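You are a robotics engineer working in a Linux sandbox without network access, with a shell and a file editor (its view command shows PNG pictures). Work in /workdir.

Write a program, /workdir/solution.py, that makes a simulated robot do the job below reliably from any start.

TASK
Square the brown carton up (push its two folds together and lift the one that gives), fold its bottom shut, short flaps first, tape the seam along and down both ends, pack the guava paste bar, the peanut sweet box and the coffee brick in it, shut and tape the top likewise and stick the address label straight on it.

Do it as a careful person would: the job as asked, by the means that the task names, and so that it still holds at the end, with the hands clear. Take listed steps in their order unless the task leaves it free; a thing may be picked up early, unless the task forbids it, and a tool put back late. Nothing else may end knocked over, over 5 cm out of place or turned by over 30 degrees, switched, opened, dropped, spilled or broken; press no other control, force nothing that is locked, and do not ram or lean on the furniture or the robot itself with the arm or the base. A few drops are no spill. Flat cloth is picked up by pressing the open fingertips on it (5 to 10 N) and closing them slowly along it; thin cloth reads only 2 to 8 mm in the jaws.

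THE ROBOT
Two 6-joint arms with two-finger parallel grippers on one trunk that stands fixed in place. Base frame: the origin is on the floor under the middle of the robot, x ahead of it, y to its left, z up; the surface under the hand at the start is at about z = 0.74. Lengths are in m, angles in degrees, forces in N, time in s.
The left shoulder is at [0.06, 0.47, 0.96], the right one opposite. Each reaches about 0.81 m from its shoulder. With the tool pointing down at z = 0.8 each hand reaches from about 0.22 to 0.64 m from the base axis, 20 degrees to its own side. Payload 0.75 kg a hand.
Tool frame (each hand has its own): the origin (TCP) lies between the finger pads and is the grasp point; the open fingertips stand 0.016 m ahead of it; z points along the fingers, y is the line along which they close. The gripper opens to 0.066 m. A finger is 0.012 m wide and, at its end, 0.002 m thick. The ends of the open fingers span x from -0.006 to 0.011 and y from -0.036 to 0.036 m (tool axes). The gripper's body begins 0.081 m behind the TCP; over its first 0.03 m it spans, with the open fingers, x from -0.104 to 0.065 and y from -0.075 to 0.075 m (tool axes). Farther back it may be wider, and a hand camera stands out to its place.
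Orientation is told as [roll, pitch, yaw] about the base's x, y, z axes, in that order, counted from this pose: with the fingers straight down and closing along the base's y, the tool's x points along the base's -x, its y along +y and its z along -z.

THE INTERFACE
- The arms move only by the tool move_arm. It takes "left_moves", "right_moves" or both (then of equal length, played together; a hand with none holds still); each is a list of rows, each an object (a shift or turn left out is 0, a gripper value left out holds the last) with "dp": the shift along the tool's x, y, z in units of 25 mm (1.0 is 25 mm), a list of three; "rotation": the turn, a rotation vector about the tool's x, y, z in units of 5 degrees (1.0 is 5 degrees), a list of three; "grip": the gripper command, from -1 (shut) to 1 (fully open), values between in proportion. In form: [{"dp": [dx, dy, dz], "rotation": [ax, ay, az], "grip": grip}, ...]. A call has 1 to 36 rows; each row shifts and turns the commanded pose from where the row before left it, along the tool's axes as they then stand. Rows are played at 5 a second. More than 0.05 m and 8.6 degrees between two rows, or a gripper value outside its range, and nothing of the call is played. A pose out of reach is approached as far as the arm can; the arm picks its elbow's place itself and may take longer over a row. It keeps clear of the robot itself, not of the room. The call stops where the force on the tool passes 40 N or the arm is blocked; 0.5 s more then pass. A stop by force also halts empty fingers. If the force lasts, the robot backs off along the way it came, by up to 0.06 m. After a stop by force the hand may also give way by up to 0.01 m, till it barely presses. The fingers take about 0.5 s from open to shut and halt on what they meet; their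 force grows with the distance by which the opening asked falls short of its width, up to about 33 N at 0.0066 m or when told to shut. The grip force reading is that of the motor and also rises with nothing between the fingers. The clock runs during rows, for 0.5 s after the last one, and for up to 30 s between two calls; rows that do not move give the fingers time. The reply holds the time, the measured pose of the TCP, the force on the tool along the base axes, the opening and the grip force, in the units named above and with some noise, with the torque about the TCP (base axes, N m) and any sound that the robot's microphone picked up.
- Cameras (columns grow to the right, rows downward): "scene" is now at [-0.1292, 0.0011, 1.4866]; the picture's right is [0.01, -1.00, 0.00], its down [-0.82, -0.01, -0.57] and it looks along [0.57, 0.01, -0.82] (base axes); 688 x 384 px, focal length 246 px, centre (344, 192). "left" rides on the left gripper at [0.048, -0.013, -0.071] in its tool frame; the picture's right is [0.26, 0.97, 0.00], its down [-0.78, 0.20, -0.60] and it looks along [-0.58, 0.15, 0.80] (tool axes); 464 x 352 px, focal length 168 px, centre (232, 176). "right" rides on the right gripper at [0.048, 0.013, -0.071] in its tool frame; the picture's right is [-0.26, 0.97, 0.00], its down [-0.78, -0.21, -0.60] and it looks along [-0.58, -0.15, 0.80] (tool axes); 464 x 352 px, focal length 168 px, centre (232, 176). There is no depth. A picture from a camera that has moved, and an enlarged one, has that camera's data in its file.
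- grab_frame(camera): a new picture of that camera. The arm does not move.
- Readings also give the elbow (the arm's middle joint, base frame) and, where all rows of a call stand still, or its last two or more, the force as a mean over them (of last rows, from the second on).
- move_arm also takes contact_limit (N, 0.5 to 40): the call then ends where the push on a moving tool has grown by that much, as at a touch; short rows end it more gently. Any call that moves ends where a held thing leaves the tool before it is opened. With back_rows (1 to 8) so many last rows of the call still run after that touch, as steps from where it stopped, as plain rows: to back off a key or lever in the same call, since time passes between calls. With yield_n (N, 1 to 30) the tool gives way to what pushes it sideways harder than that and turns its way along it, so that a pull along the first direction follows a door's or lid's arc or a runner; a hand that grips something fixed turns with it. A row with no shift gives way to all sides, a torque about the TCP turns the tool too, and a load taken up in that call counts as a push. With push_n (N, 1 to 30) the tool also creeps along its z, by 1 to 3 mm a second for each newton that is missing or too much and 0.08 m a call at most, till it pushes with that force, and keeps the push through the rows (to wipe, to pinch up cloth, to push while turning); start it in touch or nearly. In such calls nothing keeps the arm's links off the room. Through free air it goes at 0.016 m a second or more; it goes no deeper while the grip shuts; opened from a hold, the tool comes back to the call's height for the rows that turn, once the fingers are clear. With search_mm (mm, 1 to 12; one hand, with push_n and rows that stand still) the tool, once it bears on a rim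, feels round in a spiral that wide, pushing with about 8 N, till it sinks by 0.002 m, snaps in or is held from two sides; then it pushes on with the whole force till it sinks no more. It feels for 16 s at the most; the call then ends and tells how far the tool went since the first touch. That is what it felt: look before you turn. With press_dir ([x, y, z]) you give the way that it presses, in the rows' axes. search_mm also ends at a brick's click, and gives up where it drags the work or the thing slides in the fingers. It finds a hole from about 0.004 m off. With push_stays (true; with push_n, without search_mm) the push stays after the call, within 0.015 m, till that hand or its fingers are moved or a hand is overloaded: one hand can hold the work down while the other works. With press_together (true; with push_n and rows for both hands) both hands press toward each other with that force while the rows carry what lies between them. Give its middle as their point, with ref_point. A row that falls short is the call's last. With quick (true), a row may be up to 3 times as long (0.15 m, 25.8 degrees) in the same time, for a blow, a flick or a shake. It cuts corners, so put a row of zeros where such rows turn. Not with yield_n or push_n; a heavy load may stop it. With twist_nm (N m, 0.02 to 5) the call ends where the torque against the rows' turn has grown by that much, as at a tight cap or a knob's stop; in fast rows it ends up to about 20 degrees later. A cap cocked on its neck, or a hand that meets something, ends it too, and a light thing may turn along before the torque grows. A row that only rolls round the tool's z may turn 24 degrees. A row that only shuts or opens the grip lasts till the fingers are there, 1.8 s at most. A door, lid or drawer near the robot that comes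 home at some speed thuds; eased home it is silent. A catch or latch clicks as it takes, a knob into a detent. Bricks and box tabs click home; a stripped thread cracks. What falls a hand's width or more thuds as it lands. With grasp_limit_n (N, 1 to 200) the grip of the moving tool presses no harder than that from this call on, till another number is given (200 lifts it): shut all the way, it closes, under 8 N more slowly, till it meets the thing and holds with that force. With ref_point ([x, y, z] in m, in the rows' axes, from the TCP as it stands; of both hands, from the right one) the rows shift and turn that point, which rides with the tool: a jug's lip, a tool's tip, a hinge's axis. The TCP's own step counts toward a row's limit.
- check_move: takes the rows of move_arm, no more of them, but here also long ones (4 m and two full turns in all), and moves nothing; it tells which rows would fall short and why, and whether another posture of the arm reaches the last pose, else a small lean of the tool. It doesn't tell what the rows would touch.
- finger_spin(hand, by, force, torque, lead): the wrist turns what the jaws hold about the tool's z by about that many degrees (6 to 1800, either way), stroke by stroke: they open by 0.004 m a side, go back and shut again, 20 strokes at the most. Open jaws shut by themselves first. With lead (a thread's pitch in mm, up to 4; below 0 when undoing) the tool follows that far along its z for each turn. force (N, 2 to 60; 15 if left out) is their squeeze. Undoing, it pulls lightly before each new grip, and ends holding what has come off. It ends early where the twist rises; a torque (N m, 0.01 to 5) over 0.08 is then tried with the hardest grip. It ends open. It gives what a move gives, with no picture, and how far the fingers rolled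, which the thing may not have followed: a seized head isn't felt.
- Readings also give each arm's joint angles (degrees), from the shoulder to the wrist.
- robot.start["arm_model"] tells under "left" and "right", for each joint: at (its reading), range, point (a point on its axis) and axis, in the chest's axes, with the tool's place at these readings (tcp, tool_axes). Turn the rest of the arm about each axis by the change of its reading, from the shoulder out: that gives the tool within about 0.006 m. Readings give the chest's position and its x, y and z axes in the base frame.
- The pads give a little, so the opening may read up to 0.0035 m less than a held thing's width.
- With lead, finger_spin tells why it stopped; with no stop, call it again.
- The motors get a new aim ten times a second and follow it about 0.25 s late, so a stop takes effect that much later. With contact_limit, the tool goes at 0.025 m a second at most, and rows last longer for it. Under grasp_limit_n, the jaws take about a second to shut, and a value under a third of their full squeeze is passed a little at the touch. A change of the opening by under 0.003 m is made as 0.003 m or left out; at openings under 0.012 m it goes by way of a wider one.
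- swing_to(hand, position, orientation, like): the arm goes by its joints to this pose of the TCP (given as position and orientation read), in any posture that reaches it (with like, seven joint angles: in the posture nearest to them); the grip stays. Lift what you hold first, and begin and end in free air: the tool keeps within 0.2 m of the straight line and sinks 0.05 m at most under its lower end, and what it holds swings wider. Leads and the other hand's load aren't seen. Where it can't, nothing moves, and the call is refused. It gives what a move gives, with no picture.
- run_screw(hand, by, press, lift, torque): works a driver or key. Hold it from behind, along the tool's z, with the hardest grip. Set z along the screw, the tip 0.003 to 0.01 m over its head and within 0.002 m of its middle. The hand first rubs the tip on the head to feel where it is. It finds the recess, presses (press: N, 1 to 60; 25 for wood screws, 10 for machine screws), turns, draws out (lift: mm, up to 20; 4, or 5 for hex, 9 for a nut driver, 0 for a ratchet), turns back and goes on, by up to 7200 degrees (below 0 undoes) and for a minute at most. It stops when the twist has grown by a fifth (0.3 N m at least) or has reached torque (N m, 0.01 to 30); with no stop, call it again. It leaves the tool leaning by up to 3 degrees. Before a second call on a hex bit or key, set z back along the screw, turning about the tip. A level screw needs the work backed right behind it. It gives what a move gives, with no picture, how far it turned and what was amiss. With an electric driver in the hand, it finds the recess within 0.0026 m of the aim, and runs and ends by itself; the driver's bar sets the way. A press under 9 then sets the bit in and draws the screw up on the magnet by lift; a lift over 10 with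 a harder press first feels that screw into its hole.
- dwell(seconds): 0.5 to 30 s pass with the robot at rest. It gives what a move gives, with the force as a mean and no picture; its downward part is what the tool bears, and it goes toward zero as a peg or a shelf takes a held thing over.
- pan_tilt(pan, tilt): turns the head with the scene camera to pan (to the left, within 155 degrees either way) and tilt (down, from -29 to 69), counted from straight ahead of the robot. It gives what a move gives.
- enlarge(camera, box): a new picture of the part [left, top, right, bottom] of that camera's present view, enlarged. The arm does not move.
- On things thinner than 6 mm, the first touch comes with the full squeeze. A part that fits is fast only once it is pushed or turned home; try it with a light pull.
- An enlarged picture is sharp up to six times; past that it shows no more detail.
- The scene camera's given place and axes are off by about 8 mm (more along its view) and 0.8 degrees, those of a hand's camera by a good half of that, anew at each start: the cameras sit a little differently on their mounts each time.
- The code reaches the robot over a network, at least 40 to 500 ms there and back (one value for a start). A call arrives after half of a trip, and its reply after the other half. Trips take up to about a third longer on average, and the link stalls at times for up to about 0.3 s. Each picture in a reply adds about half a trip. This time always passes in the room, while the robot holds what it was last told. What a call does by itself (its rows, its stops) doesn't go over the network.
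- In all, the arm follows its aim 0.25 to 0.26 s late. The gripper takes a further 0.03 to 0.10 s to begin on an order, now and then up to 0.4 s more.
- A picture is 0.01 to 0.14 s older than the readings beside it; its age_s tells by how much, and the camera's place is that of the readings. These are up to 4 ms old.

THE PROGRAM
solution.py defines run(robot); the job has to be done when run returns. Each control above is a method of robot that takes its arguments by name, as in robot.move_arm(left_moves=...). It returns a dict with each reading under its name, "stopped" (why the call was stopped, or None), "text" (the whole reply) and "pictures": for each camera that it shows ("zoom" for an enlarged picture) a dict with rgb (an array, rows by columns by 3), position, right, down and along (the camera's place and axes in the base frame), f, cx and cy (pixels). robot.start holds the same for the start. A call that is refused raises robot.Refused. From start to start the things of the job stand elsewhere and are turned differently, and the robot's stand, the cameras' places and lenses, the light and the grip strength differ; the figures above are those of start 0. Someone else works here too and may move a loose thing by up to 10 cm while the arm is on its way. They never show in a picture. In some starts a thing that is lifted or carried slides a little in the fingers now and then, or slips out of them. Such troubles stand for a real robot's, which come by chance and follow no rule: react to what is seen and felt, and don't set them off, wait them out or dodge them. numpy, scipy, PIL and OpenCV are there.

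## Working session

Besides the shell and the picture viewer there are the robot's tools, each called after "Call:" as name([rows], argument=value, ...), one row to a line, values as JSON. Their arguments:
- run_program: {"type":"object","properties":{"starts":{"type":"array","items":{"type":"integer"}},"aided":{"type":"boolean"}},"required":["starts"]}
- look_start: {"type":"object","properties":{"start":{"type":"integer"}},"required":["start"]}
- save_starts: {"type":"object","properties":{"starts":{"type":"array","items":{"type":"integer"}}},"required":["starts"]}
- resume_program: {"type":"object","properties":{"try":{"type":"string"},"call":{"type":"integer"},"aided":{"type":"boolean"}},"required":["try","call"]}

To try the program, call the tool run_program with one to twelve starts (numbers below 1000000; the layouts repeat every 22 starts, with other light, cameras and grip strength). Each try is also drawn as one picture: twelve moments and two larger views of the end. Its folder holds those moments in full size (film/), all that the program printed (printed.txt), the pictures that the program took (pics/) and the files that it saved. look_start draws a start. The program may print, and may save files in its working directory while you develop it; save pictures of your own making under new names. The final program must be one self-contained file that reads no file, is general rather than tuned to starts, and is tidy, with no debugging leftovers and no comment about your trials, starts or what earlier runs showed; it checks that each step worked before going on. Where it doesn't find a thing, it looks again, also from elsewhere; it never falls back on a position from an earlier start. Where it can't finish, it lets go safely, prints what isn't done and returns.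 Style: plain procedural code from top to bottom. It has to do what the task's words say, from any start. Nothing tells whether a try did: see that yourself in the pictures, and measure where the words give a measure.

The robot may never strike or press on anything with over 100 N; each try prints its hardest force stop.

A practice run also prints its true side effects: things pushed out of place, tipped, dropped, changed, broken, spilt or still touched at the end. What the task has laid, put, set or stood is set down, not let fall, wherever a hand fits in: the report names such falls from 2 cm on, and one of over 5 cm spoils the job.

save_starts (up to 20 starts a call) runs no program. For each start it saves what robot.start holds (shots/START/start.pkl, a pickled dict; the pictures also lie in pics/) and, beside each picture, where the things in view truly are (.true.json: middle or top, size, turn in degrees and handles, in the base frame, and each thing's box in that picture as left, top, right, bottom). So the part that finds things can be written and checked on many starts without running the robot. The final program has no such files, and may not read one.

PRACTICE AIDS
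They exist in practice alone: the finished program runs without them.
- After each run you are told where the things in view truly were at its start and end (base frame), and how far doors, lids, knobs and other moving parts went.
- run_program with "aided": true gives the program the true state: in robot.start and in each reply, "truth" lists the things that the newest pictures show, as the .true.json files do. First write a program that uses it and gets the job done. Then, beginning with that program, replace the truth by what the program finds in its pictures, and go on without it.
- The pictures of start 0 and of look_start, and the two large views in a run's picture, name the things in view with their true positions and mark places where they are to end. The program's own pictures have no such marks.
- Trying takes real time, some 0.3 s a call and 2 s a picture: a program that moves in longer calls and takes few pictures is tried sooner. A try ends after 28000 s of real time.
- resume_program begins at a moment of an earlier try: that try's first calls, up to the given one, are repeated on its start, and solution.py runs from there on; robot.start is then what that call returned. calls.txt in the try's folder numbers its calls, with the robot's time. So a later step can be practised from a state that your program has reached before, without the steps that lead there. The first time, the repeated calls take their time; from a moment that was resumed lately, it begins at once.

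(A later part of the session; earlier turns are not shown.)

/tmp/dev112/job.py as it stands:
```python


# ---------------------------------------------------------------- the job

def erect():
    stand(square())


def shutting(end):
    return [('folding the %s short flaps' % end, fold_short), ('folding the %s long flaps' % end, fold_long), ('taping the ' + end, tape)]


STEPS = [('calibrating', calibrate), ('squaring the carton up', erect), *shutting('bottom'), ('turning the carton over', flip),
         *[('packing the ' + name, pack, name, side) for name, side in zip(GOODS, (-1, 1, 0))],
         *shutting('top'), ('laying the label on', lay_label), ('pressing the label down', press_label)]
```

```bash
cd /workdir/dev; cat core.py
```

```text
import re
from contextlib import suppress
import numpy as np
import cv2
from scipy.optimize import least_squares, minimize
from scipy.spatial.transform import Rotation as Rot

X, Y, Z = np.eye(3)
DOWN = np.diag([-1.0, 1.0, -1.0])
HANDS = ('left', 'right')
SIDE = {'left': 1, 'right': -1}
SHOULDER = {'left': np.array([0.06, 0.47, 0.96]), 'right': np.array([0.06, -0.47, 0.96])}
TABLE = 0.74
TIP = 0.0155
STIFFNESS = np.array([78.0, 750.0, 700.0, 33.0, 110.0, 8.0])
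SENSE = {'left': np.array([-1, 1, 1, -1, 1, -1]), 'right': np.ones(6)}
PARK = (-10, -15, 100, 0, 80, 0)
S = {}


class Trouble(Exception):
    """A step could not be done."""


# ---------------------------------------------------------------- geometry

def V(*a):
    return np.array(a, float)


def unit(v):
    return np.asarray(v, float) / np.linalg.norm(v)


def rot(axis, deg):
    return cv2.Rodrigues(unit(axis) * np.radians(deg))[0]


def turned(v):
    return cv2.Rodrigues(np.radians(v))[0]


def rotvec(R):
    return Rot.from_matrix(R).as_rotvec(degrees=True)


def wrap(a, period=360.0):
    return (a + period / 2) % period - period / 2


def heading(v):
    return np.degrees(np.arctan2(v[1], v[0]))


def along(deg):
    return V(np.cos(np.radians(deg)), np.sin(np.radians(deg)), 0)


def frame(z, y):
    """Tool axes with the fingers along z, closing as nearly as may be along y."""
    z = unit(z)
    y = unit(y - z * (z @ y))
    return np.stack([np.cross(y, z), y, z], 1)


def aim(azimuth, tilt, roll=0.0):
    """Tool axes with the fingers tilted from straight down toward the azimuth."""
    return rot(Z, azimuth) @ rot(Y, -tilt) @ DOWN @ rot(Z, roll)


def tip(p, R):
    """The pose that puts the middle of the fingertips at p."""
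    return p - TIP * R[:, 2], R


def poke(p, azimuth, tilt):
    return tip(p, aim(azimuth, tilt))


def between(a, b, t):
    return a[0] + (b[0] - a[0]) * t, a[1] @ turned(rotvec(a[1].T @ b[1]) * t)


def forward(h, q):
    """Pose of the TCP at the joint angles q."""
    R, p = rot(Z, q[0]) @ rot(Y, q[1]), SHOULDER[h]
    p = p + R @ V(0.06, 0, 0.3)
    R = R @ rot(Y, q[2])
    p = p + 0.3 * R[:, 2]
    R = R @ rot(Z, q[3]) @ rot(Y, q[4]) @ rot(Z, q[5])
    return p + 0.2 * R[:, 2], R


def joints(h, pose, near=np.zeros(6)):
    """Joint angles for a pose, with the wrist in the posture nearest to `near`."""
    p, R = pose
    w = p - 0.2 * R[:, 2] - SHOULDER[h]
    d = np.clip(np.linalg.norm(w), 0.05, 0.6055)
    lift = np.degrees(np.arctan2(np.hypot(w[0], w[1]), w[2]))
    upper = lift - np.degrees(np.arccos((0.0036 + d * d) / (0.61188 * d)))
    lower = lift + np.degrees(np.arccos((d * d - 0.0036) / (0.6 * d)))
    M = (rot(Z, heading(w)) @ rot(Y, lower)).T @ R
    bend, a = np.degrees(np.arccos(np.clip(M[2, 2], -1, 1))), heading(M[:, 2])
    if abs(wrap(a - near[3])) > 90:
        a, bend = a + 180, -bend
    a = near[3] + wrap(a - near[3])
    roll = heading(((rot(Z, a) @ rot(Y, bend)).T @ M)[:, 0])
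    return V(heading(w), upper - 11.31, lower - upper + 11.31, a, bend, near[5] + wrap(roll - near[5]))


def margin(h, pose, near=np.zeros(6)):
    """Degrees that the tightest joint has to spare at a pose."""
    q = joints(h, pose, near)
    return min(103 + SIDE[h] * q[0], 68 - q[1], q[2] - 24, 165 - q[2], 172 - abs(q[3]), 123 - q[4], q[4] + 100, 172 - abs(q[5]))


# ---------------------------------------------------------------- arms

def take(reply):
    if 'left_position' in reply:
        S['r'] = reply
    note(reply)
    return reply


def wait(seconds):
    take(S['robot'].dwell(seconds=seconds))


def told(h):
    """The hand's pose as the motors tell it."""
    r = S['r']
    return V(*r[h + '_position']), Rot.from_euler('xyz', r[h + '_orientation'], degrees=True).as_matrix() @ DOWN


def read_joints(h):
    return joints(h, told(h), np.delete(S['r'][h + '_joint angles'], 2) * SENSE[h]) + S['offset'][h]


def now(h):
    return forward(h, read_joints(h))


def width(h):
    return S['r'][h + '_gripper_width']


def holds(h, least=0.001, most=0.064):
    return least < width(h) < most and S['r'][h + '_grip_force'] > 5


def torques(h, q, push, point=TIP * Z):
    """Joint torques with which a point that rides with the tool pushes with the given force."""
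    R, p, axes, points = np.eye(3), SHOULDER[h], [], []
    for axis, angle, link in zip((Z, Y, Y, Z, Y, Z), q, (0 * Z, V(0.06, 0, 0.3), 0.3 * Z, 0 * Z, 0.2 * Z, point)):
        axes.append(R @ axis)
        points.append(p)
        R = R @ rot(axis, angle)
        p = p + R @ link
    return np.cross(axes, p - np.array(points)) @ push


def give(h, d):
    """How far the fingertips yield along d for each newton."""
    return np.sum(torques(h, S['q'][h], d) ** 2 / STIFFNESS)


def lead(h, q):
    """What the command has to lie beyond the joint angles q, for sag, friction and the push asked."""
    upper, hand = 0.306 * np.sin(np.radians(q[1] + 11.3)), 0.7 * torques(h, q, -Z)
    hand[1] = 0.15 * forward(h, q)[1][:, 2] @ along(q[0])
    drag = V(0.15, 0.52 + 1.6 * max(upper, 0), 0.52, 0.22, 0.27, 0.25)
    sag = V(0, -0.45 - 3.3 * upper - 1.9 * hand[1], -0.4, -1.6 * hand[3], -0.15 * np.cos(np.radians(q[3])) - 1.6 * hand[4], 0)
    effort = torques(h, q, S['push'][h], S['point'][h]) + torques(h, q, *S['load'][h])
    return drag * S['slip'][h] + sag + S['bias'][h] + np.degrees(effort / STIFFNESS) - S['offset'][h]


def bear(h, weight=0.0, middle=0 * Z, point=TIP * Z):
    """Note what the hand carries, and with which point of that it will push; both in the tool's axes."""
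    S['load'][h], S['point'][h] = (weight * Z, middle), point


def adopt(h):
    """Take the place where the hand is for the place where it should be."""
    S['goal'][h], S['q'][h] = now(h), read_joints(h)


def settle(h, push):
    """Start afresh from the readings, knowing only with what force the hand pushes."""
    adopt(h)
    S['push'][h] = push
    S['cmd'][h] = forward(h, S['q'][h] + lead(h, S['q'][h]))[0], S['cmd'][h][1]


def begin(robot):
    S.update(robot=robot, goal={}, q={}, cmd={}, slip={}, bias={}, push={}, point={}, load={}, whole={}, taken={}, drifted=set(HANDS))
    S.update(offset={h: np.zeros(6) for h in HANDS}, mount={c: np.zeros(6) for c in HANDS + ('scene',)})
    take(robot.start)
    for h in HANDS:
        S['slip'][h], S['bias'][h], S['push'][h] = np.zeros(6), np.zeros(6), np.zeros(3)
        bear(h)
        adopt(h)
        S['cmd'][h] = forward(h, S['q'][h] + lead(h, S['q'][h]))


def commands(paths, push):
    """For each row, the pose to send to each hand, so that it passes its path with the push asked."""
    count = len(next(iter(paths.values())))
    steps = {h: (f - S['push'][h]) / count for h, f in push.items()}
    sent = [{h: S['cmd'][h] for h in paths}]
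    for k in range(count):
        row, last = {}, sent[-1]
        for h, path in paths.items():
            q = joints(h, path[k], S['q'][h])
            check_reach(h, path[k], q)
            S['push'][h] = S['push'][h] + steps.get(h, 0)
            S['slip'][h] = np.clip(S['slip'][h] + (q - S['q'][h]) / 0.2, -1, 1)
            S['q'][h], S['goal'][h], row[h] = q, path[k], forward(h, q + lead(h, q))
        n = 1 + int(max(max(np.linalg.norm(row[h][0] - last[h][0]) / 0.048,
                            np.linalg.norm(rotvec(last[h][1].T @ row[h][1])) / 8.4) for h in paths))
        sent += [{h: between(last[h], row[h], (i + 1) / n) for h in paths} for i in range(n)]
    return sent


def play(paths, grips, push=None, **options):
    """Play poses at five a second, easing over to the push asked."""
    everything = commands(paths, push or {})
    for first in range(0, len(everything) - 1, 36):
        sent, rows = everything[first:first + 37], {}
        for h in paths:
            rows[h + '_moves'] = [{'dp': (a[h][1].T @ (b[h][0] - a[h][0]) / 0.025).tolist(),
                                   'rotation': (rotvec(a[h][1].T @ b[h][1]) / 5).tolist(),
                                   **({'grip': float(grips[h])} if h in grips else {})} for a, b in zip(sent, sent[1:])]
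        reply = take(S['robot'].move_arm(**rows, **options))
        S['cmd'].update(sent[-1])
        if first + 37 >= len(everything):
            S['q'].update({h: joints(h, S['goal'][h], read_joints(h)) for h in paths if abs(read_joints(h) - S['q'][h])[3] > 90})
        why = reply['stopped'] or next((key for key in reply if 'out of reach' in key), None)
        if why or 'push_n' in options:
            S['drifted'] |= set(paths)
        if why:
            said(why)
            row = re.search(r'row (\d+)', why)
            for h in paths:
                adopt(h)
                S['push'][h] = np.zeros(3)
                if not reply['stopped']:
                    S['cmd'][h] = forward(h, S['q'][h] + lead(h, S['q'][h]))
                elif row and "row's line" in why:
                    k = min(int(row.group(1)), len(sent) - 1)
                    (a, _), (b, R) = sent[k - 1][h], sent[k][h]
                    S['cmd'][h] = a + (b - a) * ((told(h)[0] - a) @ (b - a)) / ((b - a) @ (b - a) + 1e-9), R
                else:
                    S['cmd'][h] = told(h)
            raise Trouble('a move was cut short (%s)' % why.split(';')[0])


def move(left=None, right=None, speed=0.18, turn=35, grips=None, hold=0, **options):
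    """Move one or both hands in straight lines through a pose or a list of poses."""
    ways = {h: w if isinstance(w, list) else [w] for h, w in zip(HANDS, (left, right)) if w is not None}
    paths, last = {h: [] for h in ways}, dict(S['goal'])
    for k in range(max(len(w) for w in ways.values())):
        goal = {h: w[min(k, len(w) - 1)] for h, w in ways.items()}
        n = max(max(np.linalg.norm(goal[h][0] - last[h][0]) / speed,
                    np.linalg.norm(rotvec(last[h][1].T @ goal[h][1])) / turn) for h in ways)
        n = max(1, int(np.ceil(5 * n - 1e-6)))
        for h in ways:
            paths[h] += [between(last[h], goal[h], (i + 1) / n) for i in range(n)]
        last.update(goal)
    play({h: paths[h] + [last[h]] * hold for h in ways}, grips or {}, **options)


def glide(goal, **options):
    """Move the arms evenly to these joint angles."""
    rows = 1 + int(max(np.abs((q - S['q'][h]) / (6, 6, 7, 9, 9, 12)).max() for h, q in goal.items()))
    play({h: [forward(h, S['q'][h] + (q - S['q'][h]) * (k + 1) / rows) for k in range(rows)] for h, q in goal.items()}, {}, **options)


def swing(h, pose, near=np.zeros(6)):
    """Go to a pose by the joints, into the wrist posture nearest to `near`."""
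    def reaches(q):
        slip = np.clip((q - S['q'][h]) / 0.2, -1, 1)
        S['slip'][h], S['bias'][h], S['push'][h] = slip, np.zeros(6), np.zeros(3)
        p, R = forward(h, q + lead(h, q))
        with suppress(S['robot'].Refused):
            reply = take(S['robot'].swing_to(hand=h, position=p.tolist(), like=np.insert(q * SENSE[h], 2, 0).tolist(),
                                             orientation=Rot.from_matrix(R @ DOWN).as_euler('xyz', degrees=True).tolist()))
            S['goal'][h], S['q'][h], S['cmd'][h] = forward(h, q), q, (p, R)
            S['drifted'].discard(h)
            require(not reply['stopped'], 'the %s arm met something' % h)
            return True
        said('swing refused %s %s' % (S['q'][h].round(), q.round()))
    goal = joints(h, pose, near)
    if not reaches(goal):
        for q in ((goal + S['q'][h]) / 2 + V(0, -8, -5, 0, 0, 0), goal):
            if not reaches(q):
                glide({h: q})


def park(*hands):
    """Take the hands up and aside, out of the scene camera's way."""
    for h in hands:
        swing(h, forward(h, PARK * SENSE[h]))


def back(pose, d):
    return pose[0] - d * pose[1][:, 2], pose[1]


def withdraw():
    """Draw the hands back and up from wherever they are, as far as the arms allow, and park them."""
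    for h in HANDS:
        if not holds(h):
            bear(h)
        if np.abs(S['q'][h] - PARK * SENSE[h]).max() > 3:
            for way in (-0.06 * S['goal'][h][1][:, 2], 0.08 * Z + 0.04 * unit(SHOULDER[h] - S['goal'][h][0])):
                if S['goal'][h][0][2] < 1.04:
                    with suppress(Trouble):
                        shift(h, way, push=0 * Z)
            park(h)


def put_back(h, hanging=0):
    """Set what the hand holds down where it was taken; in an arc if its far end (1) or near end (-1) hangs down."""
    def arc(a):
        return p + 0.1 * np.sin(a) * Z - 0.08 * hanging * (1 - np.cos(a)) * R[:, 0] * (1, 1, 0), R
    (p, R), posture = S['taken'].pop(h)
    withdraw()
    swing(h, (arc(1.3)[0] + 0.07 * Z, R), posture)
    go(h, arc(1.3), speed=0.05)
    learn(h)
    go(h, [arc(a) for a in (1, 0.7, 0.35, 0)], speed=0.04, hold=1); sh('put',h)
    bear(h)
    grip(h, min(width(h) / 0.033 - 0.3, 1))
    go(h, back((p, R), 0.07), speed=0.06)
    withdraw()


def attempt(step, *args):
    """Do a step, beginning it again if it goes wrong."""
    for _ in range(5):
        try:
            return step(*args)
        except Trouble as trouble:
            failed(step, trouble)
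            withdraw()
    return step(*args)


def go(h, way, grip=None, push=None, **options):
    move(**{h: way}, grips=None if grip is None else {h: grip}, push=None if push is None else {h: push}, **options)


def shift(h, d, **options):
    go(h, (S['goal'][h][0] + d, S['goal'][h][1]), **options)


def grip(h, value, **options):
    play({h: [S['goal'][h]]}, {h: value}, **options)


def press(h, newtons):
    """Lean on what is under the fingertips, and go on leaning."""
    go(h, S['goal'][h], push_n=newtons, press_dir=list(S['goal'][h][1].T @ -Z), push_stays=True, hold=8)
    settle(h, -newtons * Z)


def learn(*hands):
    """In free air: learn by how much the joints miss their aim, and allow for it from now on."""
    for h in hands:
        p, R = now(h)
        if h in S['drifted']:
            S['drifted'].discard(h)
            S['cmd'][h], p = (S['cmd'][h][0] - lag(h), S['cmd'][h][1]), S['goal'][h][0]
        miss = S['q'][h] - joints(h, (p, R), S['q'][h])
        if abs(S['q'][h][4]) < 15:
            miss[5], miss[3] = miss[5] + miss[3], 0
        S['bias'][h] = np.clip(S['bias'][h] + miss, -5, 5)


def arrive(*hands, within=0.003):
    """In free air: make good what the hands still miss of their aim."""
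    for _ in range(3):
        if max(np.linalg.norm(lag(h)) for h in hands) < within:
            return
        learn(*hands)
        move(**{h: S['goal'][h] for h in hands}, hold=1)


def require(condition, complaint):
    if not condition:
        raise Trouble(complaint)


def lag(h):
    """From where the hand is to where it should be."""
    return S['goal'][h][0] - now(h)[0]
```

```bash
cd /workdir/dev; cat cam.py cal.py sq.py job.py
```

```text
# ---------------------------------------------------------------- cameras

def posed(P, offset, mount):
    """The picture with its camera's true place and axes, given the joints' offsets and the cameras' seats on their mounts."""
    camera, q, eye, C = P['told']
    eye, C = eye + C @ mount[camera][:3], C @ turned(mount[camera][3:])
    if camera in HANDS:
        (p, R), (true_p, true_R) = forward(camera, q), forward(camera, q + offset[camera])
        eye, C = true_p + true_R @ R.T @ (eye - p), true_R @ R.T @ C
    return {**P, 'eye': eye, 'C': C}


def view(P, camera):
    q = read_joints(camera) - S['offset'][camera] if camera in HANDS else None
    return posed({'rgb': np.ascontiguousarray(P['rgb']), 'f': P['f'], 'middle': V(P['cx'], P['cy']) - 0.5,
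                  'told': (camera, q, V(*P['position']), np.stack([P['right'], P['down'], P['along']], 1))}, S['offset'], S['mount'])


def project(P, points):
    d = (points - P['eye']) @ P['C']
    return P['middle'] + P['f'] * d[..., :2] / np.maximum(d[..., 2:], 0.01)


def rays(P, pixels):
    return np.insert((pixels - P['middle']) / P['f'], 2, 1, axis=-1) @ P['C'].T


def land(P, pixels, point, normal=Z):
    """Where the rays through some pixels meet a plane."""
    d = rays(P, pixels)
    return P['eye'] + d * ((point - P['eye']) @ normal / (d @ normal))[..., None]


def sample(P, values, points):
    """The values that a map of the picture has along rows of points."""
    return cv2.remap(values, project(P, points).astype('f'), None, cv2.INTER_LINEAR)


def picture(camera):
    P = view(take(S['robot'].grab_frame(camera=camera))['pictures'][camera], camera)
    S['whole'][camera] = P, now(camera) if camera in HANDS else None
    return P


def close_up(point, span, camera='scene'):
    """An enlarged picture of what lies round a point, about `span` metres wide."""
    P, pose = S['whole'][camera]
    if camera in HANDS:
        p, R = now(camera)
        point = pose[0] + pose[1] @ R.T @ (point - p)
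    size = V(*P['rgb'].shape[1::-1])
    half = size / 2 * min(1, P['f'] * span / np.linalg.norm(point - P['eye']) / size[0])
    c = np.clip(project(P, point), half, size - half)
    return view(take(S['robot'].enlarge(camera=camera, box=[*map(float, c - half), *map(float, c + half)]))['pictures']['zoom'], camera)


# ---------------------------------------------------------------- calibration on the leaflet

LEAFLET, FACING = V(0.76, 0, 0.87), V(0.87, 0, -0.5)
VIEWS = [(-5, -5, 135, 100, 50, -20), (-5, 5, 130, 90, 70, -130), (45, 20, 55, -25, 85, -135), (55, -10, 125, -70, 50, -100),
         (55, -10, 125, -80, 35, -30), (52, 20, 110, -90, 50, 115), (35, 15, 50, 20, 75, 135)]


def grey(P):
    return cv2.cvtColor(P['rgb'], cv2.COLOR_RGB2GRAY)


def warp(image, H, size):
    return cv2.warpPerspective(image, H, size, flags=cv2.INTER_CUBIC | cv2.WARP_INVERSE_MAP)


def detail(image):
    image = np.log(image.astype('f') + 20)
    return np.clip(128 + 220 * (cv2.GaussianBlur(image, (0, 0), 1.3) - cv2.GaussianBlur(image, (0, 0), 6)), 0, 255).astype(np.uint8)


def same_print(A, B):
    """Pixels of two pictures that show the same points of the leaflet, or None."""
    a, b, size = grey(A), grey(B), A['rgb'].shape[1::-1]
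    square = V((0, 0), (1, 0), (0, 1), (1, 1)) * 200 + 100
    H = cv2.findHomography(square + 150, project(B, land(A, square, LEAFLET, FACING)))[0]
    sift = cv2.SIFT_create()
    ka, da = sift.detectAndCompute(cv2.GaussianBlur(a, (0, 0), 1), None)
    kb, db = sift.detectAndCompute(warp(b, H, (size[0] + 300, size[1] + 300)), None)
    if min(len(ka), len(kb)) < 20:
        return None
    good = [m for m, other in cv2.BFMatcher().knnMatch(da, db, k=2) if m.distance < 0.8 * other.distance]
    pa, pb = V(*[ka[m.queryIdx].pt for m in good]), V(*[kb[m.trainIdx].pt for m in good])
    corners = cv2.goodFeaturesToTrack(detail(a), 250, 0.05, 10, blockSize=9)
    clear = cv2.erode((cv2.medianBlur(b, 11) > 35).astype(np.uint8), np.ones((5, 5)), borderValue=0)
    for tolerance in (3, 1, 1):
        G, fits = cv2.findHomography(pa, pb, cv2.RANSAC, tolerance) if len(pa) > 20 else (None, None)
        if G is None or fits.sum() < 20:
            return None
        found = pa[fits[:, 0] > 0], cv2.perspectiveTransform(pb[fits[:, 0] > 0][None], H)[0]
        H = H @ G
        free = cv2.erode(warp(clear, H, size), np.ones((25, 25)))[tuple(corners[:, 0, ::-1].astype(int).T)] > 0
        moved, tracked, error = cv2.calcOpticalFlowPyrLK(detail(a), detail(warp(b, H, size)), corners, None, maxLevel=1)
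        keep = free & (tracked[:, 0] > 0) & (error[:, 0] < 22)
        pa, pb = corners[keep, 0], moved[keep, 0]
    return found


def adjust(sightings):
    """Find the joint offsets and camera seats with which all pairs of pictures agree. Returns the miss in pixels."""
    spread = np.r_[[0.008, 0.008, 0.015, 0.8, 0.8, 0.8], [0.2, 30, 30], [2, 0.5, 0.5, 4, 3, 3, 0.004, 0.004, 0.006, 0.5, 0.5, 0.5] * 2]
    def unpack(x):
        scene, sheet, *arms = np.split(x * spread, (6, 9, 15, 21, 27))
        return sheet, dict(zip(HANDS, arms[::2])), dict(zip(HANDS, arms[1::2]), scene=scene)
    def misses(x):
        sheet, *errors = unpack(x)
        plane = LEAFLET + sheet[0] * X, turned(V(0, *sheet[1:])) @ FACING
        return np.concatenate([(project(posed(B, *errors), land(posed(A, *errors), a, *plane)) - b).ravel() * 4 / np.sqrt(len(a))
                               for A, B, a, b in sightings])
    x = np.zeros(len(spread))
    for loss in ('linear', 'soft_l1'):
        x = least_squares(lambda x: np.r_[misses(x), x], x, loss=loss, max_nfev=30).x
    _, S['offset'], S['mount'] = unpack(x)
    return np.median(np.abs(misses(x)))


def calibrate():
    """Learn where the hands and cameras truly are, by looking at the leaflet from many postures."""
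    take(S['robot'].pan_tilt(pan=0, tilt=45))
    park(*HANDS)
    for camera in S['mount']:
        picture(camera)
    reference, sightings = close_up(LEAFLET, 0.76), []
    for q in VIEWS:
        glide({h: q * SENSE[h] for h in HANDS})
        wait(0.5)
        for P in [close_up(LEAFLET, 0.7, h) for h in HANDS]:
            pair = same_print(reference, P)
            if pair:
                sightings.append((reference, P, *pair))
    glide({h: PARK * SENSE[h] for h in HANDS})
    require(len(sightings) >= 6 and adjust(sightings) < 0.5, 'the cameras do not agree about the leaflet'); calibrated(sightings)
    park(*HANDS)


# ---------------------------------------------------------------- squaring

MIDDLE, FLAT = V(0.42, 0.0, TABLE), 2


def both(value):
    return dict.fromkeys(HANDS, value)


def outline(parts):
    """Points along the edges of a thing, as seen from above."""
    hulls = [cv2.convexHull(points[:, :2].astype('f'))[:, 0] for _, points in parts]
    return np.concatenate([np.linspace(hull, np.roll(hull, 1, 0), 1 + 48 // len(hull)).reshape(-1, 2) for hull in hulls])


def room(x, others):
    """How far other things are from the flat carton, and how far from the fingers that will square it."""
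    points = (others - x[:2]) @ rot(Z, x[2])[:2, :2]
    def gap(low, high):
        d = np.maximum(low - points, points - high)
        return (np.linalg.norm(np.maximum(d, 0), axis=1) + np.minimum(d.max(1), 0)).min()
    return gap(V(-0.135, -0.293), V(0.135, 0.123)), min(gap(V(-0.022, 0), V(0.022, 0.17)), gap(V(-0.055, -0.325), V(0.075, 0)))


def best_place(x, others):
    """The nearest place to which the flat carton can be slid so that the fingers have room and the arms reach well."""
    def merit(goal):
        brushes = min(room(x + (goal - x) * t, others)[0] for t in (0.5, 1)) - min(room(x, others)[0], 0.005)
        return (min(room(goal, others)[1], 0.008) + 2 * min(brushes, 0) - 0.001 * max(abs(goal[2]) - 10, 0)
                - 0.03 * np.linalg.norm((goal - x) * (1, 1, 0.003)) - 0.003 * np.any(goal != x))
    return max([x] + [V(a, x[1] + b, yaw) for a in np.arange(0.375, max(x[0], 0.39), 0.015)
                      for b in np.arange(-0.06, 0.061, 0.01) for yaw in (-10, -5, 0, 5, 10)], key=merit)


def slide_flat(start, goal):
    """Slide the flat carton with the fingertips on it."""
    def hands(x, z):
        return {h: poke(V(*x[:2], TABLE + z) + v * along(x[2] + 90), -SIDE[h] * 50, 20) for h, v in zip(HANDS, (0.08, -0.23))}
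    down = {'push_n': 5, 'press_dir': list(aim(0, 20).T @ -Z)}
    for h in HANDS:
        swing(h, hands(start, 0.15)[h])
    move(**hands(start, 0.06), grips=both(-1))
    stays(tube, start, 0.9, trust=400)
    move(**hands(start, 0.04), speed=0.05)
    learn(*HANDS)
    move(**hands(start, 0.014), speed=0.04, hold=6, **down); sh('onflat',*HANDS,a=True)
    drag = {h: 2 * unit(hands(goal, 0)[h][0] - hands(start, 0)[h][0]) for h in HANDS}
    move(**hands(start + 0.15 * (goal - start), 0.014), speed=0.03, push=drag, **down)
    move(**hands(goal, 0.014), speed=0.04, hold=2, **down); sh('slid',*HANDS,a=True)
    move(**hands(goal, 0.05), speed=0.05, push=both(0 * Z))
    withdraw()


def stop_pose(c, yaw, tilt, out=0.0, up=0.0):
    """The left hand's shut fingers against the left fold of the lying carton."""
    u = along(yaw)
    return tip(c + (0.124 + out) * along(yaw + 90) + (0.002 + up) * Z, frame(rot(u, -tilt) @ -Z, u))


def hook_pose(c, yaw, angle, out=0.0, up=0.0):
    """The right hand's open jaws at the right fold, when that is raised by the angle."""
    u, v = along(yaw), along(yaw + 90)
    roll, tilt, lean, under = (np.interp(angle, (0, 14, 55, 90), k) for k in (
        (-75, -75, 0, 0), (20, 20, 28, 28), (-5, -5, 10, 15), (0.012, 0.012, 0.028, 0.031)))
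    R = rot(Z, yaw + roll) @ rot(X, tilt) @ DOWN @ rot(Y, -lean)
    fold = c - 0.12 * v + 0.0035 * Z + 0.17 * rot(u, -angle) @ -v
    inward = np.interp(angle, (14, 55, 65, 90, 125), (-0.005, 0.014, 0.01, -0.0035, -0.024))
    return tip(fold + (0.0035 - under + up) * Z + (inward - out) * v + 0.034 * R[:, 1], R)


def find_lying():
    """The middle and turn of the lying carton, and how far it is open."""
    return find('carton', tube, [(yaw, angle) for yaw in range(-45, 46, 15) for angle in (2, 30, 60, 90)], 0, 0.9)


def make_room(x):
    """Slide the flat carton to where there is room to square it."""
    others = outline(flat_on(GUN, 0)(*find_gun()) + [part for name in GOODS for part in ware(name)(*find_ware(name))])
    for _ in range(2):
        goal = best_place(x[:3], others); tell('room', x, room(x, others), goal, room(goal, others))
        if np.linalg.norm((goal - x[:3]) * (1, 1, 0.002)) > 0.008:
            slide_flat(x[:3], goal)
            x = find_lying()
    return x


def land_at_folds(x, angle):
    """Set the left hand on the table behind the left fold, and the right one beside the right fold."""
    c, yaw, out = V(*x[:2], TABLE), x[2], 0.01 + 0.0005 * angle
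    swing('left', stop_pose(c, yaw, 10, 0.012, 0.15))
    swing('right', hook_pose(c, yaw, angle, out, 0.15 - 0.001 * angle))
    move(stop_pose(c, yaw, 10, 0.012, 0.07), hook_pose(c, yaw, angle, out, 0.07), grips={'left': -1, 'right': 1})
    stays(tube, x, 0.9, trust=400)
    for out in (out, out + 0.008):
        move(stop_pose(c, yaw, 10, 0.012, 0.022), hook_pose(c, yaw, angle, out, 0.022 if angle == FLAT else 0.004), speed=0.05)
        learn(*HANDS)
        move(stop_pose(c, yaw, 15, 0.012, 0.004), hook_pose(c, yaw, angle, out, 0.004) if angle == FLAT else None, speed=0.04, push_n=4, hold=5); sh('table',*HANDS); snap('table',c-0.08*Y)
        if angle != FLAT or lag('right')[2] > -0.002:
            return


def open_up(x):
    """Push the folds together and lift the right one, till the walls stand upright in the middle of the table."""
    def squeeze(f, left, right):
        return {'left': -f * along(yaw + 90) - left * Z, 'right': f * along(yaw + 90) - right * Z}
    def span():
        (p, R), (q, Q) = now('left'), now('right')
        return np.linalg.norm(p + TIP * R[:, 2] - q - Q @ V(0, -0.034, TIP))
    start = c, yaw = V(*x[:2], TABLE), x[2]
    first = x[3] if x[3] >= 12 else FLAT
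    land_at_folds(x, first)
    if first == FLAT:
        move(stop_pose(c, yaw, 27, 0, 0.004), hook_pose(c, yaw, FLAT, 0, 0.004), speed=0.02, push_n=4, push=squeeze(4, 0, 0), hold=2)
        move(stop_pose(c, yaw, 27, 0, 0.004), hook_pose(c, yaw, FLAT, 0, 0.004), push=squeeze(18, 2, 0), hold=4); sh('squeezed',*HANDS,a=True)
    flat, angles = span(), (7, 14, 24, 30, 36, 41, 46, 51, 57, 64, 72)
    for angle in [a for a in angles if a > min(first, 70)]:
        f, t = np.interp(angle, (14, 24, 36, 46, 72), (18, 14, 10.5, 8.5, 7.5)), np.interp(angle, (24, 50, 72), (0, 0.3, 1))
        c, yaw = start[0] + t * (MIDDLE - start[0]), start[1] * (1 - t)
        up = np.interp(angle, (36, 62), (0, 0.03))
        f = min(f, 0.058 / give('right', along(yaw + 90))) if angle > 7 else f
        move(stop_pose(c, yaw, 27 + 25 * t, 0.002 * t - up / np.tan(np.radians(angle)), 0.004 + up), hook_pose(c, yaw, angle, 0, 0.004),
             speed=0.04, turn=15, push=squeeze(f, 2 - 2 * t, 0)); tell(angle, round(1000*flat), round(1000*(flat-span())), T.get('left wall',{}).get('now'), (lag('left')*1000).round(), (lag('right')*1000).round(), force('left').round(), force('right').round(), S['q']['right'].round(), round(f,1))
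        if first == FLAT and angle == 36 and not 0.008 < flat - span() < 0.045:
            move([stop_pose(c, yaw, 27, 0, 0.004)], [hook_pose(c, yaw, a, 0, 0.004) for a in (24, 14, 4)], speed=0.07, push=squeeze(4, 0, 0))
            move(stop_pose(c, yaw, 15, 0.012, 0.01), hook_pose(c, yaw, FLAT, 0.01, 0.01), speed=0.04, push=both(0 * Z))
            raise Trouble('the carton does not open')
    for f in (5, 7, 9, 11):
        move(stop_pose(c, yaw, 55, 0.002, 0.034), hook_pose(c, yaw, 90), speed=0.06, push=squeeze(f, 0, 2)); sh('upright%d'%f,*HANDS,a=True)
        if (lag('right') - lag('left')) @ Y < 0:
            break
    go('right', S['goal']['right'], push_n=13, press_dir=list(S['goal']['right'][1].T @ -Z), hold=7); sh('press',*HANDS,a=True)
    require(abs(lag('right')[2]) < 0.02, "the carton's corner is not between the fingers")
    go('left', [stop_pose(c, yaw, 55, 0.02, 0.04), stop_pose(c, yaw, 50, 0.04, 0.09), stop_pose(c, yaw, 40, 0.15, 0.15)], push=0 * Z)


def overbend():
    """With the right hand on the carton's upper corner, lean the walls so far over that they spring back to square."""
    def leaning(angle, tilt=8):
        R = rot(X, tilt) @ DOWN @ rot(Y, -20)
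        return tip(finger + 0.17 * (rot(X, -angle) @ -Y - Z) - 0.034 * R[:, 1], R)
    p, R = now('right')
    finger = p + R @ V(0, 0.034, TIP)
    settle('right', -13 * Z)
    go('right', [leaning(95, 18), leaning(104)], push_n=12, speed=0.04)
    settle('right', -11 * Z)
    go('right', [leaning(a) for a in (111, 118, 125, 132)], speed=0.05, push=-3 * Z, hold=30); sh('over','right',a=True)
    go('right', [leaning(a) for a in (115, 105, 95)], speed=0.05, push=0 * Z)
    shift('right', V(0, -0.02, 0.06))
    shift('right', V(0, -0.15, 0.03))


def square():
    x = find_lying()
    if x[3] < 75:
        open_up(make_room(x) if x[3] < 12 else x)
        overbend()
        withdraw()
        x = find_lying(); sh('square',a=True)
    require(75 <= x[3] < 108, 'the carton does not stay square')
    return x


# ---------------------------------------------------------------- the job

def shutting(end):
    return [('folding the %s short flaps' % end, fold_short), ('folding the %s long flaps' % end, fold_long), ('taping the ' + end, tape)]


STEPS = [('calibrating', calibrate), ('squaring the carton up', square), ('standing it on end', stand),
         *shutting('bottom'), ('turning the carton over', flip),
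         *[('packing the ' + name, pack, name, side) for name, side in zip(GOODS, (-1, 1, 0))],
         *shutting('top'), ('laying the label on', lay_label), ('pressing the label down', press_label)]


def let_go():
    """Put back whatever the hands still hold, and take them out of the way."""
    for needed, action, *args in ((holds_ware(), put_back, 'left'), ('right' in S['taken'], put_back, 'right'),
                                  (holds_gun(), lay_gun), (True, withdraw)):
        if needed:
            with suppress(Trouble, S['robot'].Refused):
                action(*args)


def run(robot):
    begin(robot)
    for k, (_, step, *args) in enumerate(STEPS):
        try:
            attempt(step, *args)
        except (Trouble, robot.Refused) as trouble:
            let_go()
            print('Stopped, because %s. Not done: %s.' % (trouble, ', '.join(name for name, *_ in STEPS[k:])))
            return
    print('The carton is packed, taped and labelled.')
```

```bash
cd /workdir/dev; cat pack.py tape.py
```

```text
# ---------------------------------------------------------------- packing

def ware_pose(p, azimuth, lean=0.0, tilt=20):
    """The left hand round a ware whose underside has its middle at p."""
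    turn = rot(along(azimuth), lean)
    return p + turn @ (0.035 * Z - 0.002 * along(azimuth)), turn @ aim(azimuth, tilt)


def grasp_for(x):
    """From which end and at what tilt a ware is best taken; None if the arm has no room to spare for any."""
    def spare(azimuth, z):
        pose = ware_pose(V(*x[:2], TABLE + z), azimuth, 0, tilt)
        q = joints('left', pose)
        return min(margin('left', pose), q[2] - 35, abs(q[4]) - 8)
    for tilt in (20, 14, 8, 2, -4):
        room, azimuth = max((min(spare(a, z) for z in (0, 0.03, 0.06, 0.1)), a) for a in (x[2], x[2] + 180))
        if room > 4:
            return azimuth, tilt


def draw_near(name, x):
    """Press on a ware that lies too far off, and drag it toward the shoulder."""
    def fingers(d, z):
        return poke(top - d * along(out) + z * Z, out, np.interp(way - d, (0, 0.2), (12, 40)))
    top = V(*x[:2], TABLE + GOODS[name][1][2])
    out, way = heading(top - SHOULDER['left']), max(np.linalg.norm((top - SHOULDER['left'])[:2]) - 0.52, 0.03)
    down = {'push_n': 5, 'press_dir': list(fingers(0, 0)[1].T @ -Z)}
    swing('left', fingers(0.03, 0.08))
    go('left', fingers(0, 0.025), grip=0)
    stays(ware(name), x, 0.4, 'left')
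    learn('left')
    go('left', fingers(0, 0.004), speed=0.03, hold=5, **down); sh('on','left')
    go('left', fingers(way, 0.004), speed=0.05, **down); sh('drawn','left')
    go('left', fingers(way, 0.1))
    learn('left')
    park('left')


def holds_ware():
    return holds('left', 0.03, 0.062)


def pick(name):
    def over(z):
        return ware_pose(V(*x[:2], TABLE + z), azimuth + wrap(x[2] - azimuth, 180), 0, tilt)
    x = find_ware(name)
    if not grasp_for(x):
        draw_near(name, x)
        x = find_ware(name)
    require(grasp_for(x), 'the %s is out of reach' % name)
    azimuth, tilt = grasp_for(x); tell('grasp', grasp_for(x))
    swing('left', over(0.13))
    go('left', over(0.065), grip=1)
    go('left', over(0.048), speed=0.05, hold=1)
    learn('left')
    x = stays(ware(name), x, 0.6, 'left')
    go('left', over(0.036), speed=0.03, hold=1)
    arrive('left', within=0.002); sh('over','left')
    go('left', over(0), speed=0.05)
    grip('left', -1, grasp_limit_n=14); sh('shut','left')
    if not holds_ware():
        grip('left', 1)
        raise Trouble('the %s is not between the fingers' % name)
    S['taken']['left'], S['picked'] = (over(0), S['q']['left']), name
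    bear('left', GOODS[name][2])
    go('left', over(0.08), speed=0.1)
    shift('left', 0.3 * (V(0.4, 0.35, TABLE) - V(*x[:2], TABLE)) + 0.14 * Z)


def slid(name):
    """How far the held ware has slid ahead through the fingers."""
    def shape(ahead, up, pitch):
        return placed([(colour, block(-size / 2, size / 2) + V(ahead, 0, up))], p, R @ aim(0, 20).T @ rot(Y, pitch))
    (p, R), (colour, size, _) = now('left'), GOODS[name]
    pictures = [picture('left'), close_up(p, 0.45)]; keep('entry',pictures[0]); keep('entry2',pictures[1])
    fits = [fit(pictures, shape, V(pitch / 2000, size[2] / 2 - 0.035, pitch), V(0.005, 0.004, 5), trust=20) for pitch in (0, -60, 60)]
    scores = V(1.1, 1, 1) * [sum(support(P, shape(*x)) for P in pictures) for x in fits]; tell('seat', *[x * (1000, 1000, 1) for x in fits], scores // 100)
    return fits[scores.argmax()][0]


def place(name, side):
    """Lay the held ware across the carton's floor: at its left end (1), its right end (-1) or in the middle (0)."""
    def at(n, e, z, lean):
        return ware_pose(m + n * along(yaw) + e * along(yaw + 90) + (0.0075 + z) * Z, yaw, lean)
    m, yaw = carton_place()
    swing('left', at(0, 0.21, 0.23, -10))
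    wait(0.5)
    require(holds_ware(), 'the %s has slipped out' % name)
    ahead = slid(name)
    if abs(ahead) > 0.018:
        put_back('left', np.sign(ahead))
        raise Trouble('the %s has slid in the fingers' % name)
    go('left', at(0, 0.03, 0.215, -10))
    go('left', at(0, 0.03, 0.195, -10), speed=0.05)
    learn('left')
    carton_stays()
    require(holds_ware(), 'the %s has slipped out' % name)
    go('left', [at(0, 0.02, 0.165, -8), at(0.02, 0.015, 0.125, -5), at(0.02, 0.01, 0.08, 0), at(0.006, 0.02 * side, 0.055, 10 * side)], speed=0.08)
    go('left', [at(0.006, 0.06 * side, 0.03, 22 * side), at(0.01, 0.089 * side, 0.012 * abs(side), 25 * side)], speed=0.05, hold=1); sh('down','left')
    bear('left')
    grip('left', 1)
    go('left', [at(0.012, 0.075 * side, 0.04, 22 * side), at(0.016, 0.02 * side, 0.07, 10 * side), at(0.02, 0.01, 0.12, -5), at(0.02, 0.03, 0.21, -10)], speed=0.1)


def packed(name):
    """Whether the left hand's camera sees the ware's colour on the carton's floor. Shaded card passes for a dark orange."""
    (m, yaw), colour = carton_place(), GOODS[name][0]
    floor = V(*[[m + rot(Z, yaw) @ V(n, e, 0.038) for n in np.linspace(-0.05, 0.07, 50)] for e in np.linspace(-0.115, 0.115, 90)])
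    swing('left', (m + V(-0.035, 0.05, 0.245), aim(-55, 0)))
    go('left', S['goal']['left'], grip=1, hold=2)
    P = picture('left'); keep('inside',P)
    park('left')
    lit = P['rgb'][..., 0] > 70 if colour == 'orange' else 1
    share = np.mean(sample(P, maps(P)[colour] * lit, floor) > 0); tell('inside', share)
    return share > 0.11


def pack(name, side):
    if holds_ware() and not stands_at(SQUARE_ON):
        put_back('left')
    if not holds_ware():
        carry(SQUARE_ON)
        if S.get('picked') == name and packed(name):
            return
        pick(name)
    place(name, side)
    require(packed(name), 'the %s is not in the carton' % name)


# ---------------------------------------------------------------- taping

ROLLER, HANDLE = V(0.1415, -0.0505, 0), V(-0.047, -0.017, -0.006)
CLEAR = V(55, -18, 115, -50, 55, -10)


def gun_hold(slant):
    """The tool's axes in the gun's, with the fingers at that slant to the handle."""
    return rot(Y, -slant) @ DOWN @ rot(Z, 180)


def gun_pose(roller, yaw, lean):
    """The hand's pose that stands the gun on its roller there, with the handle leaning ahead along the seam."""
    x = rot(along(yaw), -lean) @ -Z
    R = np.stack([x, np.cross(-along(yaw), x), -along(yaw)], 1) @ S['gun'][1].T
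    return roller - R @ S['gun'][0], R


def held_gun(*x):
    """The gun's origin and axes in the tool's, when it sits that far from its usual place."""
    G = turned(V(*x[3:])) @ gun_hold(47).T
    return V(*x[:3]) - G @ HANDLE, G


def note_gun(x):
    origin, G = held_gun(*x)
    S['gun'] = origin + G @ ROLLER, G
    bear('right', 4.5, origin + G @ V(0.02, 0, 0), S['gun'][0])


def holds_gun():
    return holds('right', 0.012, 0.03)


def see_gun():
    """See how the gun sits in the hand."""
    def shape(*x):
        origin, G = held_gun(*x)
        return placed(BAND + GUN, p + R @ origin, R @ G)
    p, R = now('right')
    pictures = [picture('right'), close_up(p - 0.05 * Z, 0.55)]
    x = fit(pictures, shape, np.zeros(6), V(0.005, 0.002, 0.005, 2, 4, 2), trust=100); tell('gun', x * ([1000] * 3 + [1] * 3), shares(pictures, shape(*x))); fitted(pictures, shape(*x))
    require(holds_gun() and shares(pictures, shape(*x))[1] > 0.65, 'the tape gun is not in the hand')
    note_gun(x)
    require(np.linalg.norm(x[:3]) < 0.016 and x[4] > -10, 'the tape gun has slid in the fingers')


def gun_grasp(x, z, slant, point=HANDLE):
    """The hand z over its hold on the lying gun, turned with it as far as the wrist allows."""
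    p = V(*x[:2], GUN_LEVEL + z) + rot(Z, x[2]) @ point
    out = heading(p - SHOULDER['right'])
    turn = wrap(x[2] - out)
    return p, rot(Z, out + (min(turn, -12) if turn < 6 else max(turn, 12))) @ gun_hold(slant)


def roller():
    p, R = now('right')
    return p + R @ S['gun'][0]


def take_gun():
    def over(z):
        return gun_grasp(x, z, slant)
    x = find_gun()
    slant = max(range(20, -21, -10), key=lambda a: min(0, *(margin('right', gun_grasp(x, z, a)) for z in (0, 0.17)))); tell('slant', slant)
    swing('right', over(0.14))
    go('right', over(0.045), grip=0.5, hold=1)
    learn('right')
    x = stays(flat_on(GUN, GUN_LEVEL), x, 0.6, 'right')
    go('right', over(0), speed=0.06)
    grip('right', -1, grasp_limit_n=200); sh('shut','right')
    if not holds_gun():
        grip('right', 0.6)
        raise Trouble('the tape gun is not between the fingers')
    if 'gun place' not in S or np.linalg.norm((x - S.pop('gun left', x))[:2]) > 0.025:
        S['gun place'] = V(max(x[0], 0.395), *x[1:])
    note_gun(np.zeros(6))
    go('right', over(0.17), speed=0.08)
    for squeeze in (16, 200):  # eased for a moment, the grip lets the gun swing down to its rest against the hand
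        go('right', over(0.17), grip=-1, grasp_limit_n=squeeze, hold=5); sh('eased','right')
    if abs(wrap(x[2] - S['gun place'][2])) > 25:
        go('right', over(0.26), speed=0.08)
        glide({'right': joints('right', gun_grasp(S['gun place'], 0.26, 20))})


def lay_gun():
    """Lift the gun clear of the carton and lay it back, nose first; it pivots in the fingers till it lies flat."""
    def over(z):
        return gun_grasp(S['gun place'], z, 28, ROLLER - S['gun'][1].T @ S['gun'][0])
    p, R = now('right')
    go('right', (p + max(TABLE + INVERTED + 0.05 - roller()[2], 0) * Z, R), speed=0.1, push=0 * Z)
    glide({'right': CLEAR})
    glide({'right': joints('right', over(0.2))})
    go('right', over(0.13), speed=0.1)
    learn('right')
    go('right', over(0.015), speed=0.06)
    go('right', over(0.015), push_n=7, press_dir=list(over(0)[1].T @ -Z), hold=10); sh('laid','right')
    bear('right')
    grip('right', 0.6)
    go('right', over(0.04), speed=0.05)
    go('right', over(0.16))


def gun_is_back():
    S['gun left'] = x = find_gun(); tell('gun back', (x - S['gun place']) * (1000, 1000, 1))
    return np.linalg.norm((x - S['gun place'])[:2]) < 0.03 and abs(wrap(x[2] - S['gun place'][2])) < 20


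def hold_seam(m, yaw):
    """Press both long flaps shut with the left hand's fingers astride the seam."""
    def fingers(z):
        return poke(m + 0.07 * along(yaw + 90) + (S['rim'] + z) * Z, yaw - 90, 48)
    swing('left', fingers(0.14), V(0, 0, 0, -90, 0, 90))
    go('left', fingers(0.075), grip=1)
    arrive('left')
    carton_stays()
    go('left', fingers(0.018), speed=0.05, push=-12 * Z)
    go('left', fingers(0.008), speed=0.02, grip=0.3, push=-16 * Z)
    press('left', 20); sh('held','left',a=True)


def find_seam():
    """The middle and turn of the shut carton, put right by the dark line between its flaps where that shows."""
    def darkness(x):
        line = m + x[0] * along(yaw) + (S['rim'] + 0.002) * Z + np.outer(np.linspace(-0.115, 0.03, 50), along(yaw + x[1] + 90))
        left, middle, right = sample(P, light, V(*[line + d * along(yaw) for d in (-0.003, 0, 0.003)]))
        return np.clip(np.minimum(left, right) - middle, 0, 0.4).mean()
    x = confirm(carton(S['rim'], 90, 90, 90), S['carton'], 0.8, trust=40)
    require(x is not None, 'the carton has shifted')
    m, yaw = V(*x[:2], TABLE), x[2]
    P = close_up(m + S['rim'] * Z, 0.4)
    light = np.log(grey(P).astype('f') + 10)
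    best = max(((n, turn) for n in np.arange(-0.012, 0.012, 0.0005) for turn in np.arange(-4, 4, 0.4)), key=darkness); tell('seam', V(*best), darkness(best))
    return (m + best[0] * along(yaw), yaw + best[1]) if darkness(best) > 0.15 else (m, yaw)


def run_tape():
    """Roll a strip up the far wall, along the seam and down the near wall, and cut it there."""
    def at(e, z, lean, n=0.007):
        return gun_pose(m + e * along(yaw + 90) + n * along(yaw) + (rim + 0.002 + z) * Z, yaw, lean)
    def roll(way, push, speed=0.025, **options):
        """Returns whether tape was heard to come off the roll."""
        go('right', [at(*w) for w in way], speed=speed, push=push, **options); rolled(way[-1], m, yaw, rim, S['r'].get('heard'))
        return 'rip' in S['r'].get('heard', '')
    def roll_on(*places):
        for e in places:
            down = list(at(e, 0, 0)[1].T @ -Z)
            any(roll([(e, 0.012, 0)], 2 * t - 12 * Z, 0.035, push_n=newtons, press_dir=down, hold=1) for newtons in (10, 12, 14))
            require(abs(roller()[2] - TABLE - rim - 0.014) < 0.014, 'the roller is not on the carton')
    def make_height():
        S['cmd']['right'] = S['cmd']['right'][0] - lag('right') * Z, S['cmd']['right'][1]
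    def droop():
        """How far the roller has sunk by prying the jaws apart."""
        return 8 * (width('right') - shut)
    def anchor(z):
        return poke(m + 0.058 * along(yaw) - 0.02 * t + (rim + z) * Z, -100, 50)
    carton_stays()
    (m, yaw), rim = carton_place(), S['rim']
    go('right', [at(-0.18, 0.19 - rim, 10, -0.19), at(-0.18, 0.125 - rim, 3, -0.19)], speed=0.12, turn=25)
    learn('right')
    hold_seam(m, yaw)
    m, yaw = find_seam()
    t, end, shut = along(yaw + 90), 0.1355, width('right')
    see_gun(); rolled((-0.18,0.125-rim,3), m, yaw, rim)
    go('right', [at(-0.18, 0.125 - rim, 3, -0.1), at(-0.17, -0.04, 9, 0), at(-0.155, -0.06, 9, 0)], speed=0.08)
    arrive('right')
    stuck = False
    for z in (-0.053, -0.031, -0.008):
        stuck |= any(roll([(-end + 0.01, z, 9, -0.001)], newtons * t + 2 * Z, hold=2) for newtons in (5, 7))
        make_height()
    require(stuck, 'the tape does not stick to the far end')
    roll([(-end + 0.002, 0.01, 9), (-end + 0.006, 0.02, 9)], 0 * t)
    make_height()
    roll([(-end + 0.01, 0.025, 9), (-0.095, 0.024, 0)], 0 * t)
    roll_on(-0.092, -0.074, -0.056, -0.038, -0.02)
    S.update(short=90, near=90, far=90)
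    p, R = S['goal']['left']
    go('left', [(p + 0.05 * Z, R), (p + V(0, 0.16, 0.08), R)], push=0 * Z)
    swing('left', back(anchor(0.05), 0.08))
    roll_on(0, 0.02, 0.04, 0.06)
    go('left', anchor(0.03), grip=0.4)
    learn('left')
    go('left', anchor(0.004), speed=0.04, push=-10 * Z)
    press('left', 20)
    roll_on(0.078, 0.096)
    last = 0.114 + lag('right') @ t
    roll_on(last)
    roll([(last, 0.036, 0)], 1 * t, 0.03)
    roll([(0.138, 0.034, 40), (0.157, 0.022, 56, 0.01), (0.157, -0.01, 56, 0.01)], 1 * t, 0.04)
    make_height()
    roll([(0.152, -0.02, 56, 0.01)], 0 * t)
    for z, pushes in ((-0.02, (2, 4, 6.5)), (-0.053, (4, 6.5))):
        any(roll([(end - 0.005, z + droop(), 56, 0.01)], -newtons * t, hold=1) for newtons in pushes)
    z = -0.053 + droop()
    for lean in (46, 38, 32):
        roll([(end - 0.007, z, lean)], -5 * t, turn=12)
    roll([(end + 0.012, -0.045, 45), (end + 0.015, 0.0, 52), (0.13, 0.035, 55)], 0 * t, 0.05)


def taped():
    """Whether there is tape all along the seam and down both ends; the right hand's camera looks at the far one."""
    def shows(P, *places):
        """Whether the tape's redder colour shows at these places, against the bare card to both sides."""
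        light = np.log(cv2.GaussianBlur(P['rgb'].astype('f'), (0, 0), 2) + 2.5)
        lines = V(*[[top + e * t + n * along(yaw) - depth * Z for e, depth in places] for n in (-0.045, 0, 0.045)])
        left, middle, right = sample(P, light[..., 0] - light[..., 1], lines); tell('tape', middle - np.maximum(left, right)); keep('taped' if len(places) > 2 else 'far', P, m=m, yaw=yaw, rim=S['rim'])
        return np.all(middle - np.maximum(left, right) > 0.06)
    m, yaw = find_carton()
    t, top, end = along(yaw + 90), m + (S['rim'] + 0.002) * Z, 0.1235
    if not shows(close_up(top - 0.03 * Z, 0.55), *[(e, 0) for e in np.linspace(-0.11, 0.11, 12)], (end, 0.012), (end, 0.03)):
        return False
    p, R = top - 0.225 * t - 0.11 * along(yaw) + (0.084 - 0.3 * S['rim']) * Z, aim(45, 20, -90)
    swing('right', (p + 0.07 * Z, R), V(0, 0, 0, 0, 60, -100))
    go('right', (p, R), grip=1)
    picture('right')
    P = close_up(top - end * t - 0.04 * Z, 0.3, 'right')
    withdraw()
    return shows(P, (-end, 0.01), (-end, 0.03))


def tape():
    if holds_gun():
        lay_gun()
    carry(TAPING)
    done = S['near'] == 90 and taped()
    if not done or not gun_is_back():
        take_gun()
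        try:
            if not done:
                run_tape()
        finally:
            if holds_gun():
                lay_gun()
        withdraw()
        require(gun_is_back(), 'the tape gun is not back in its place')
        require(taped(), 'the tape is not all along the seam and down both ends')
```

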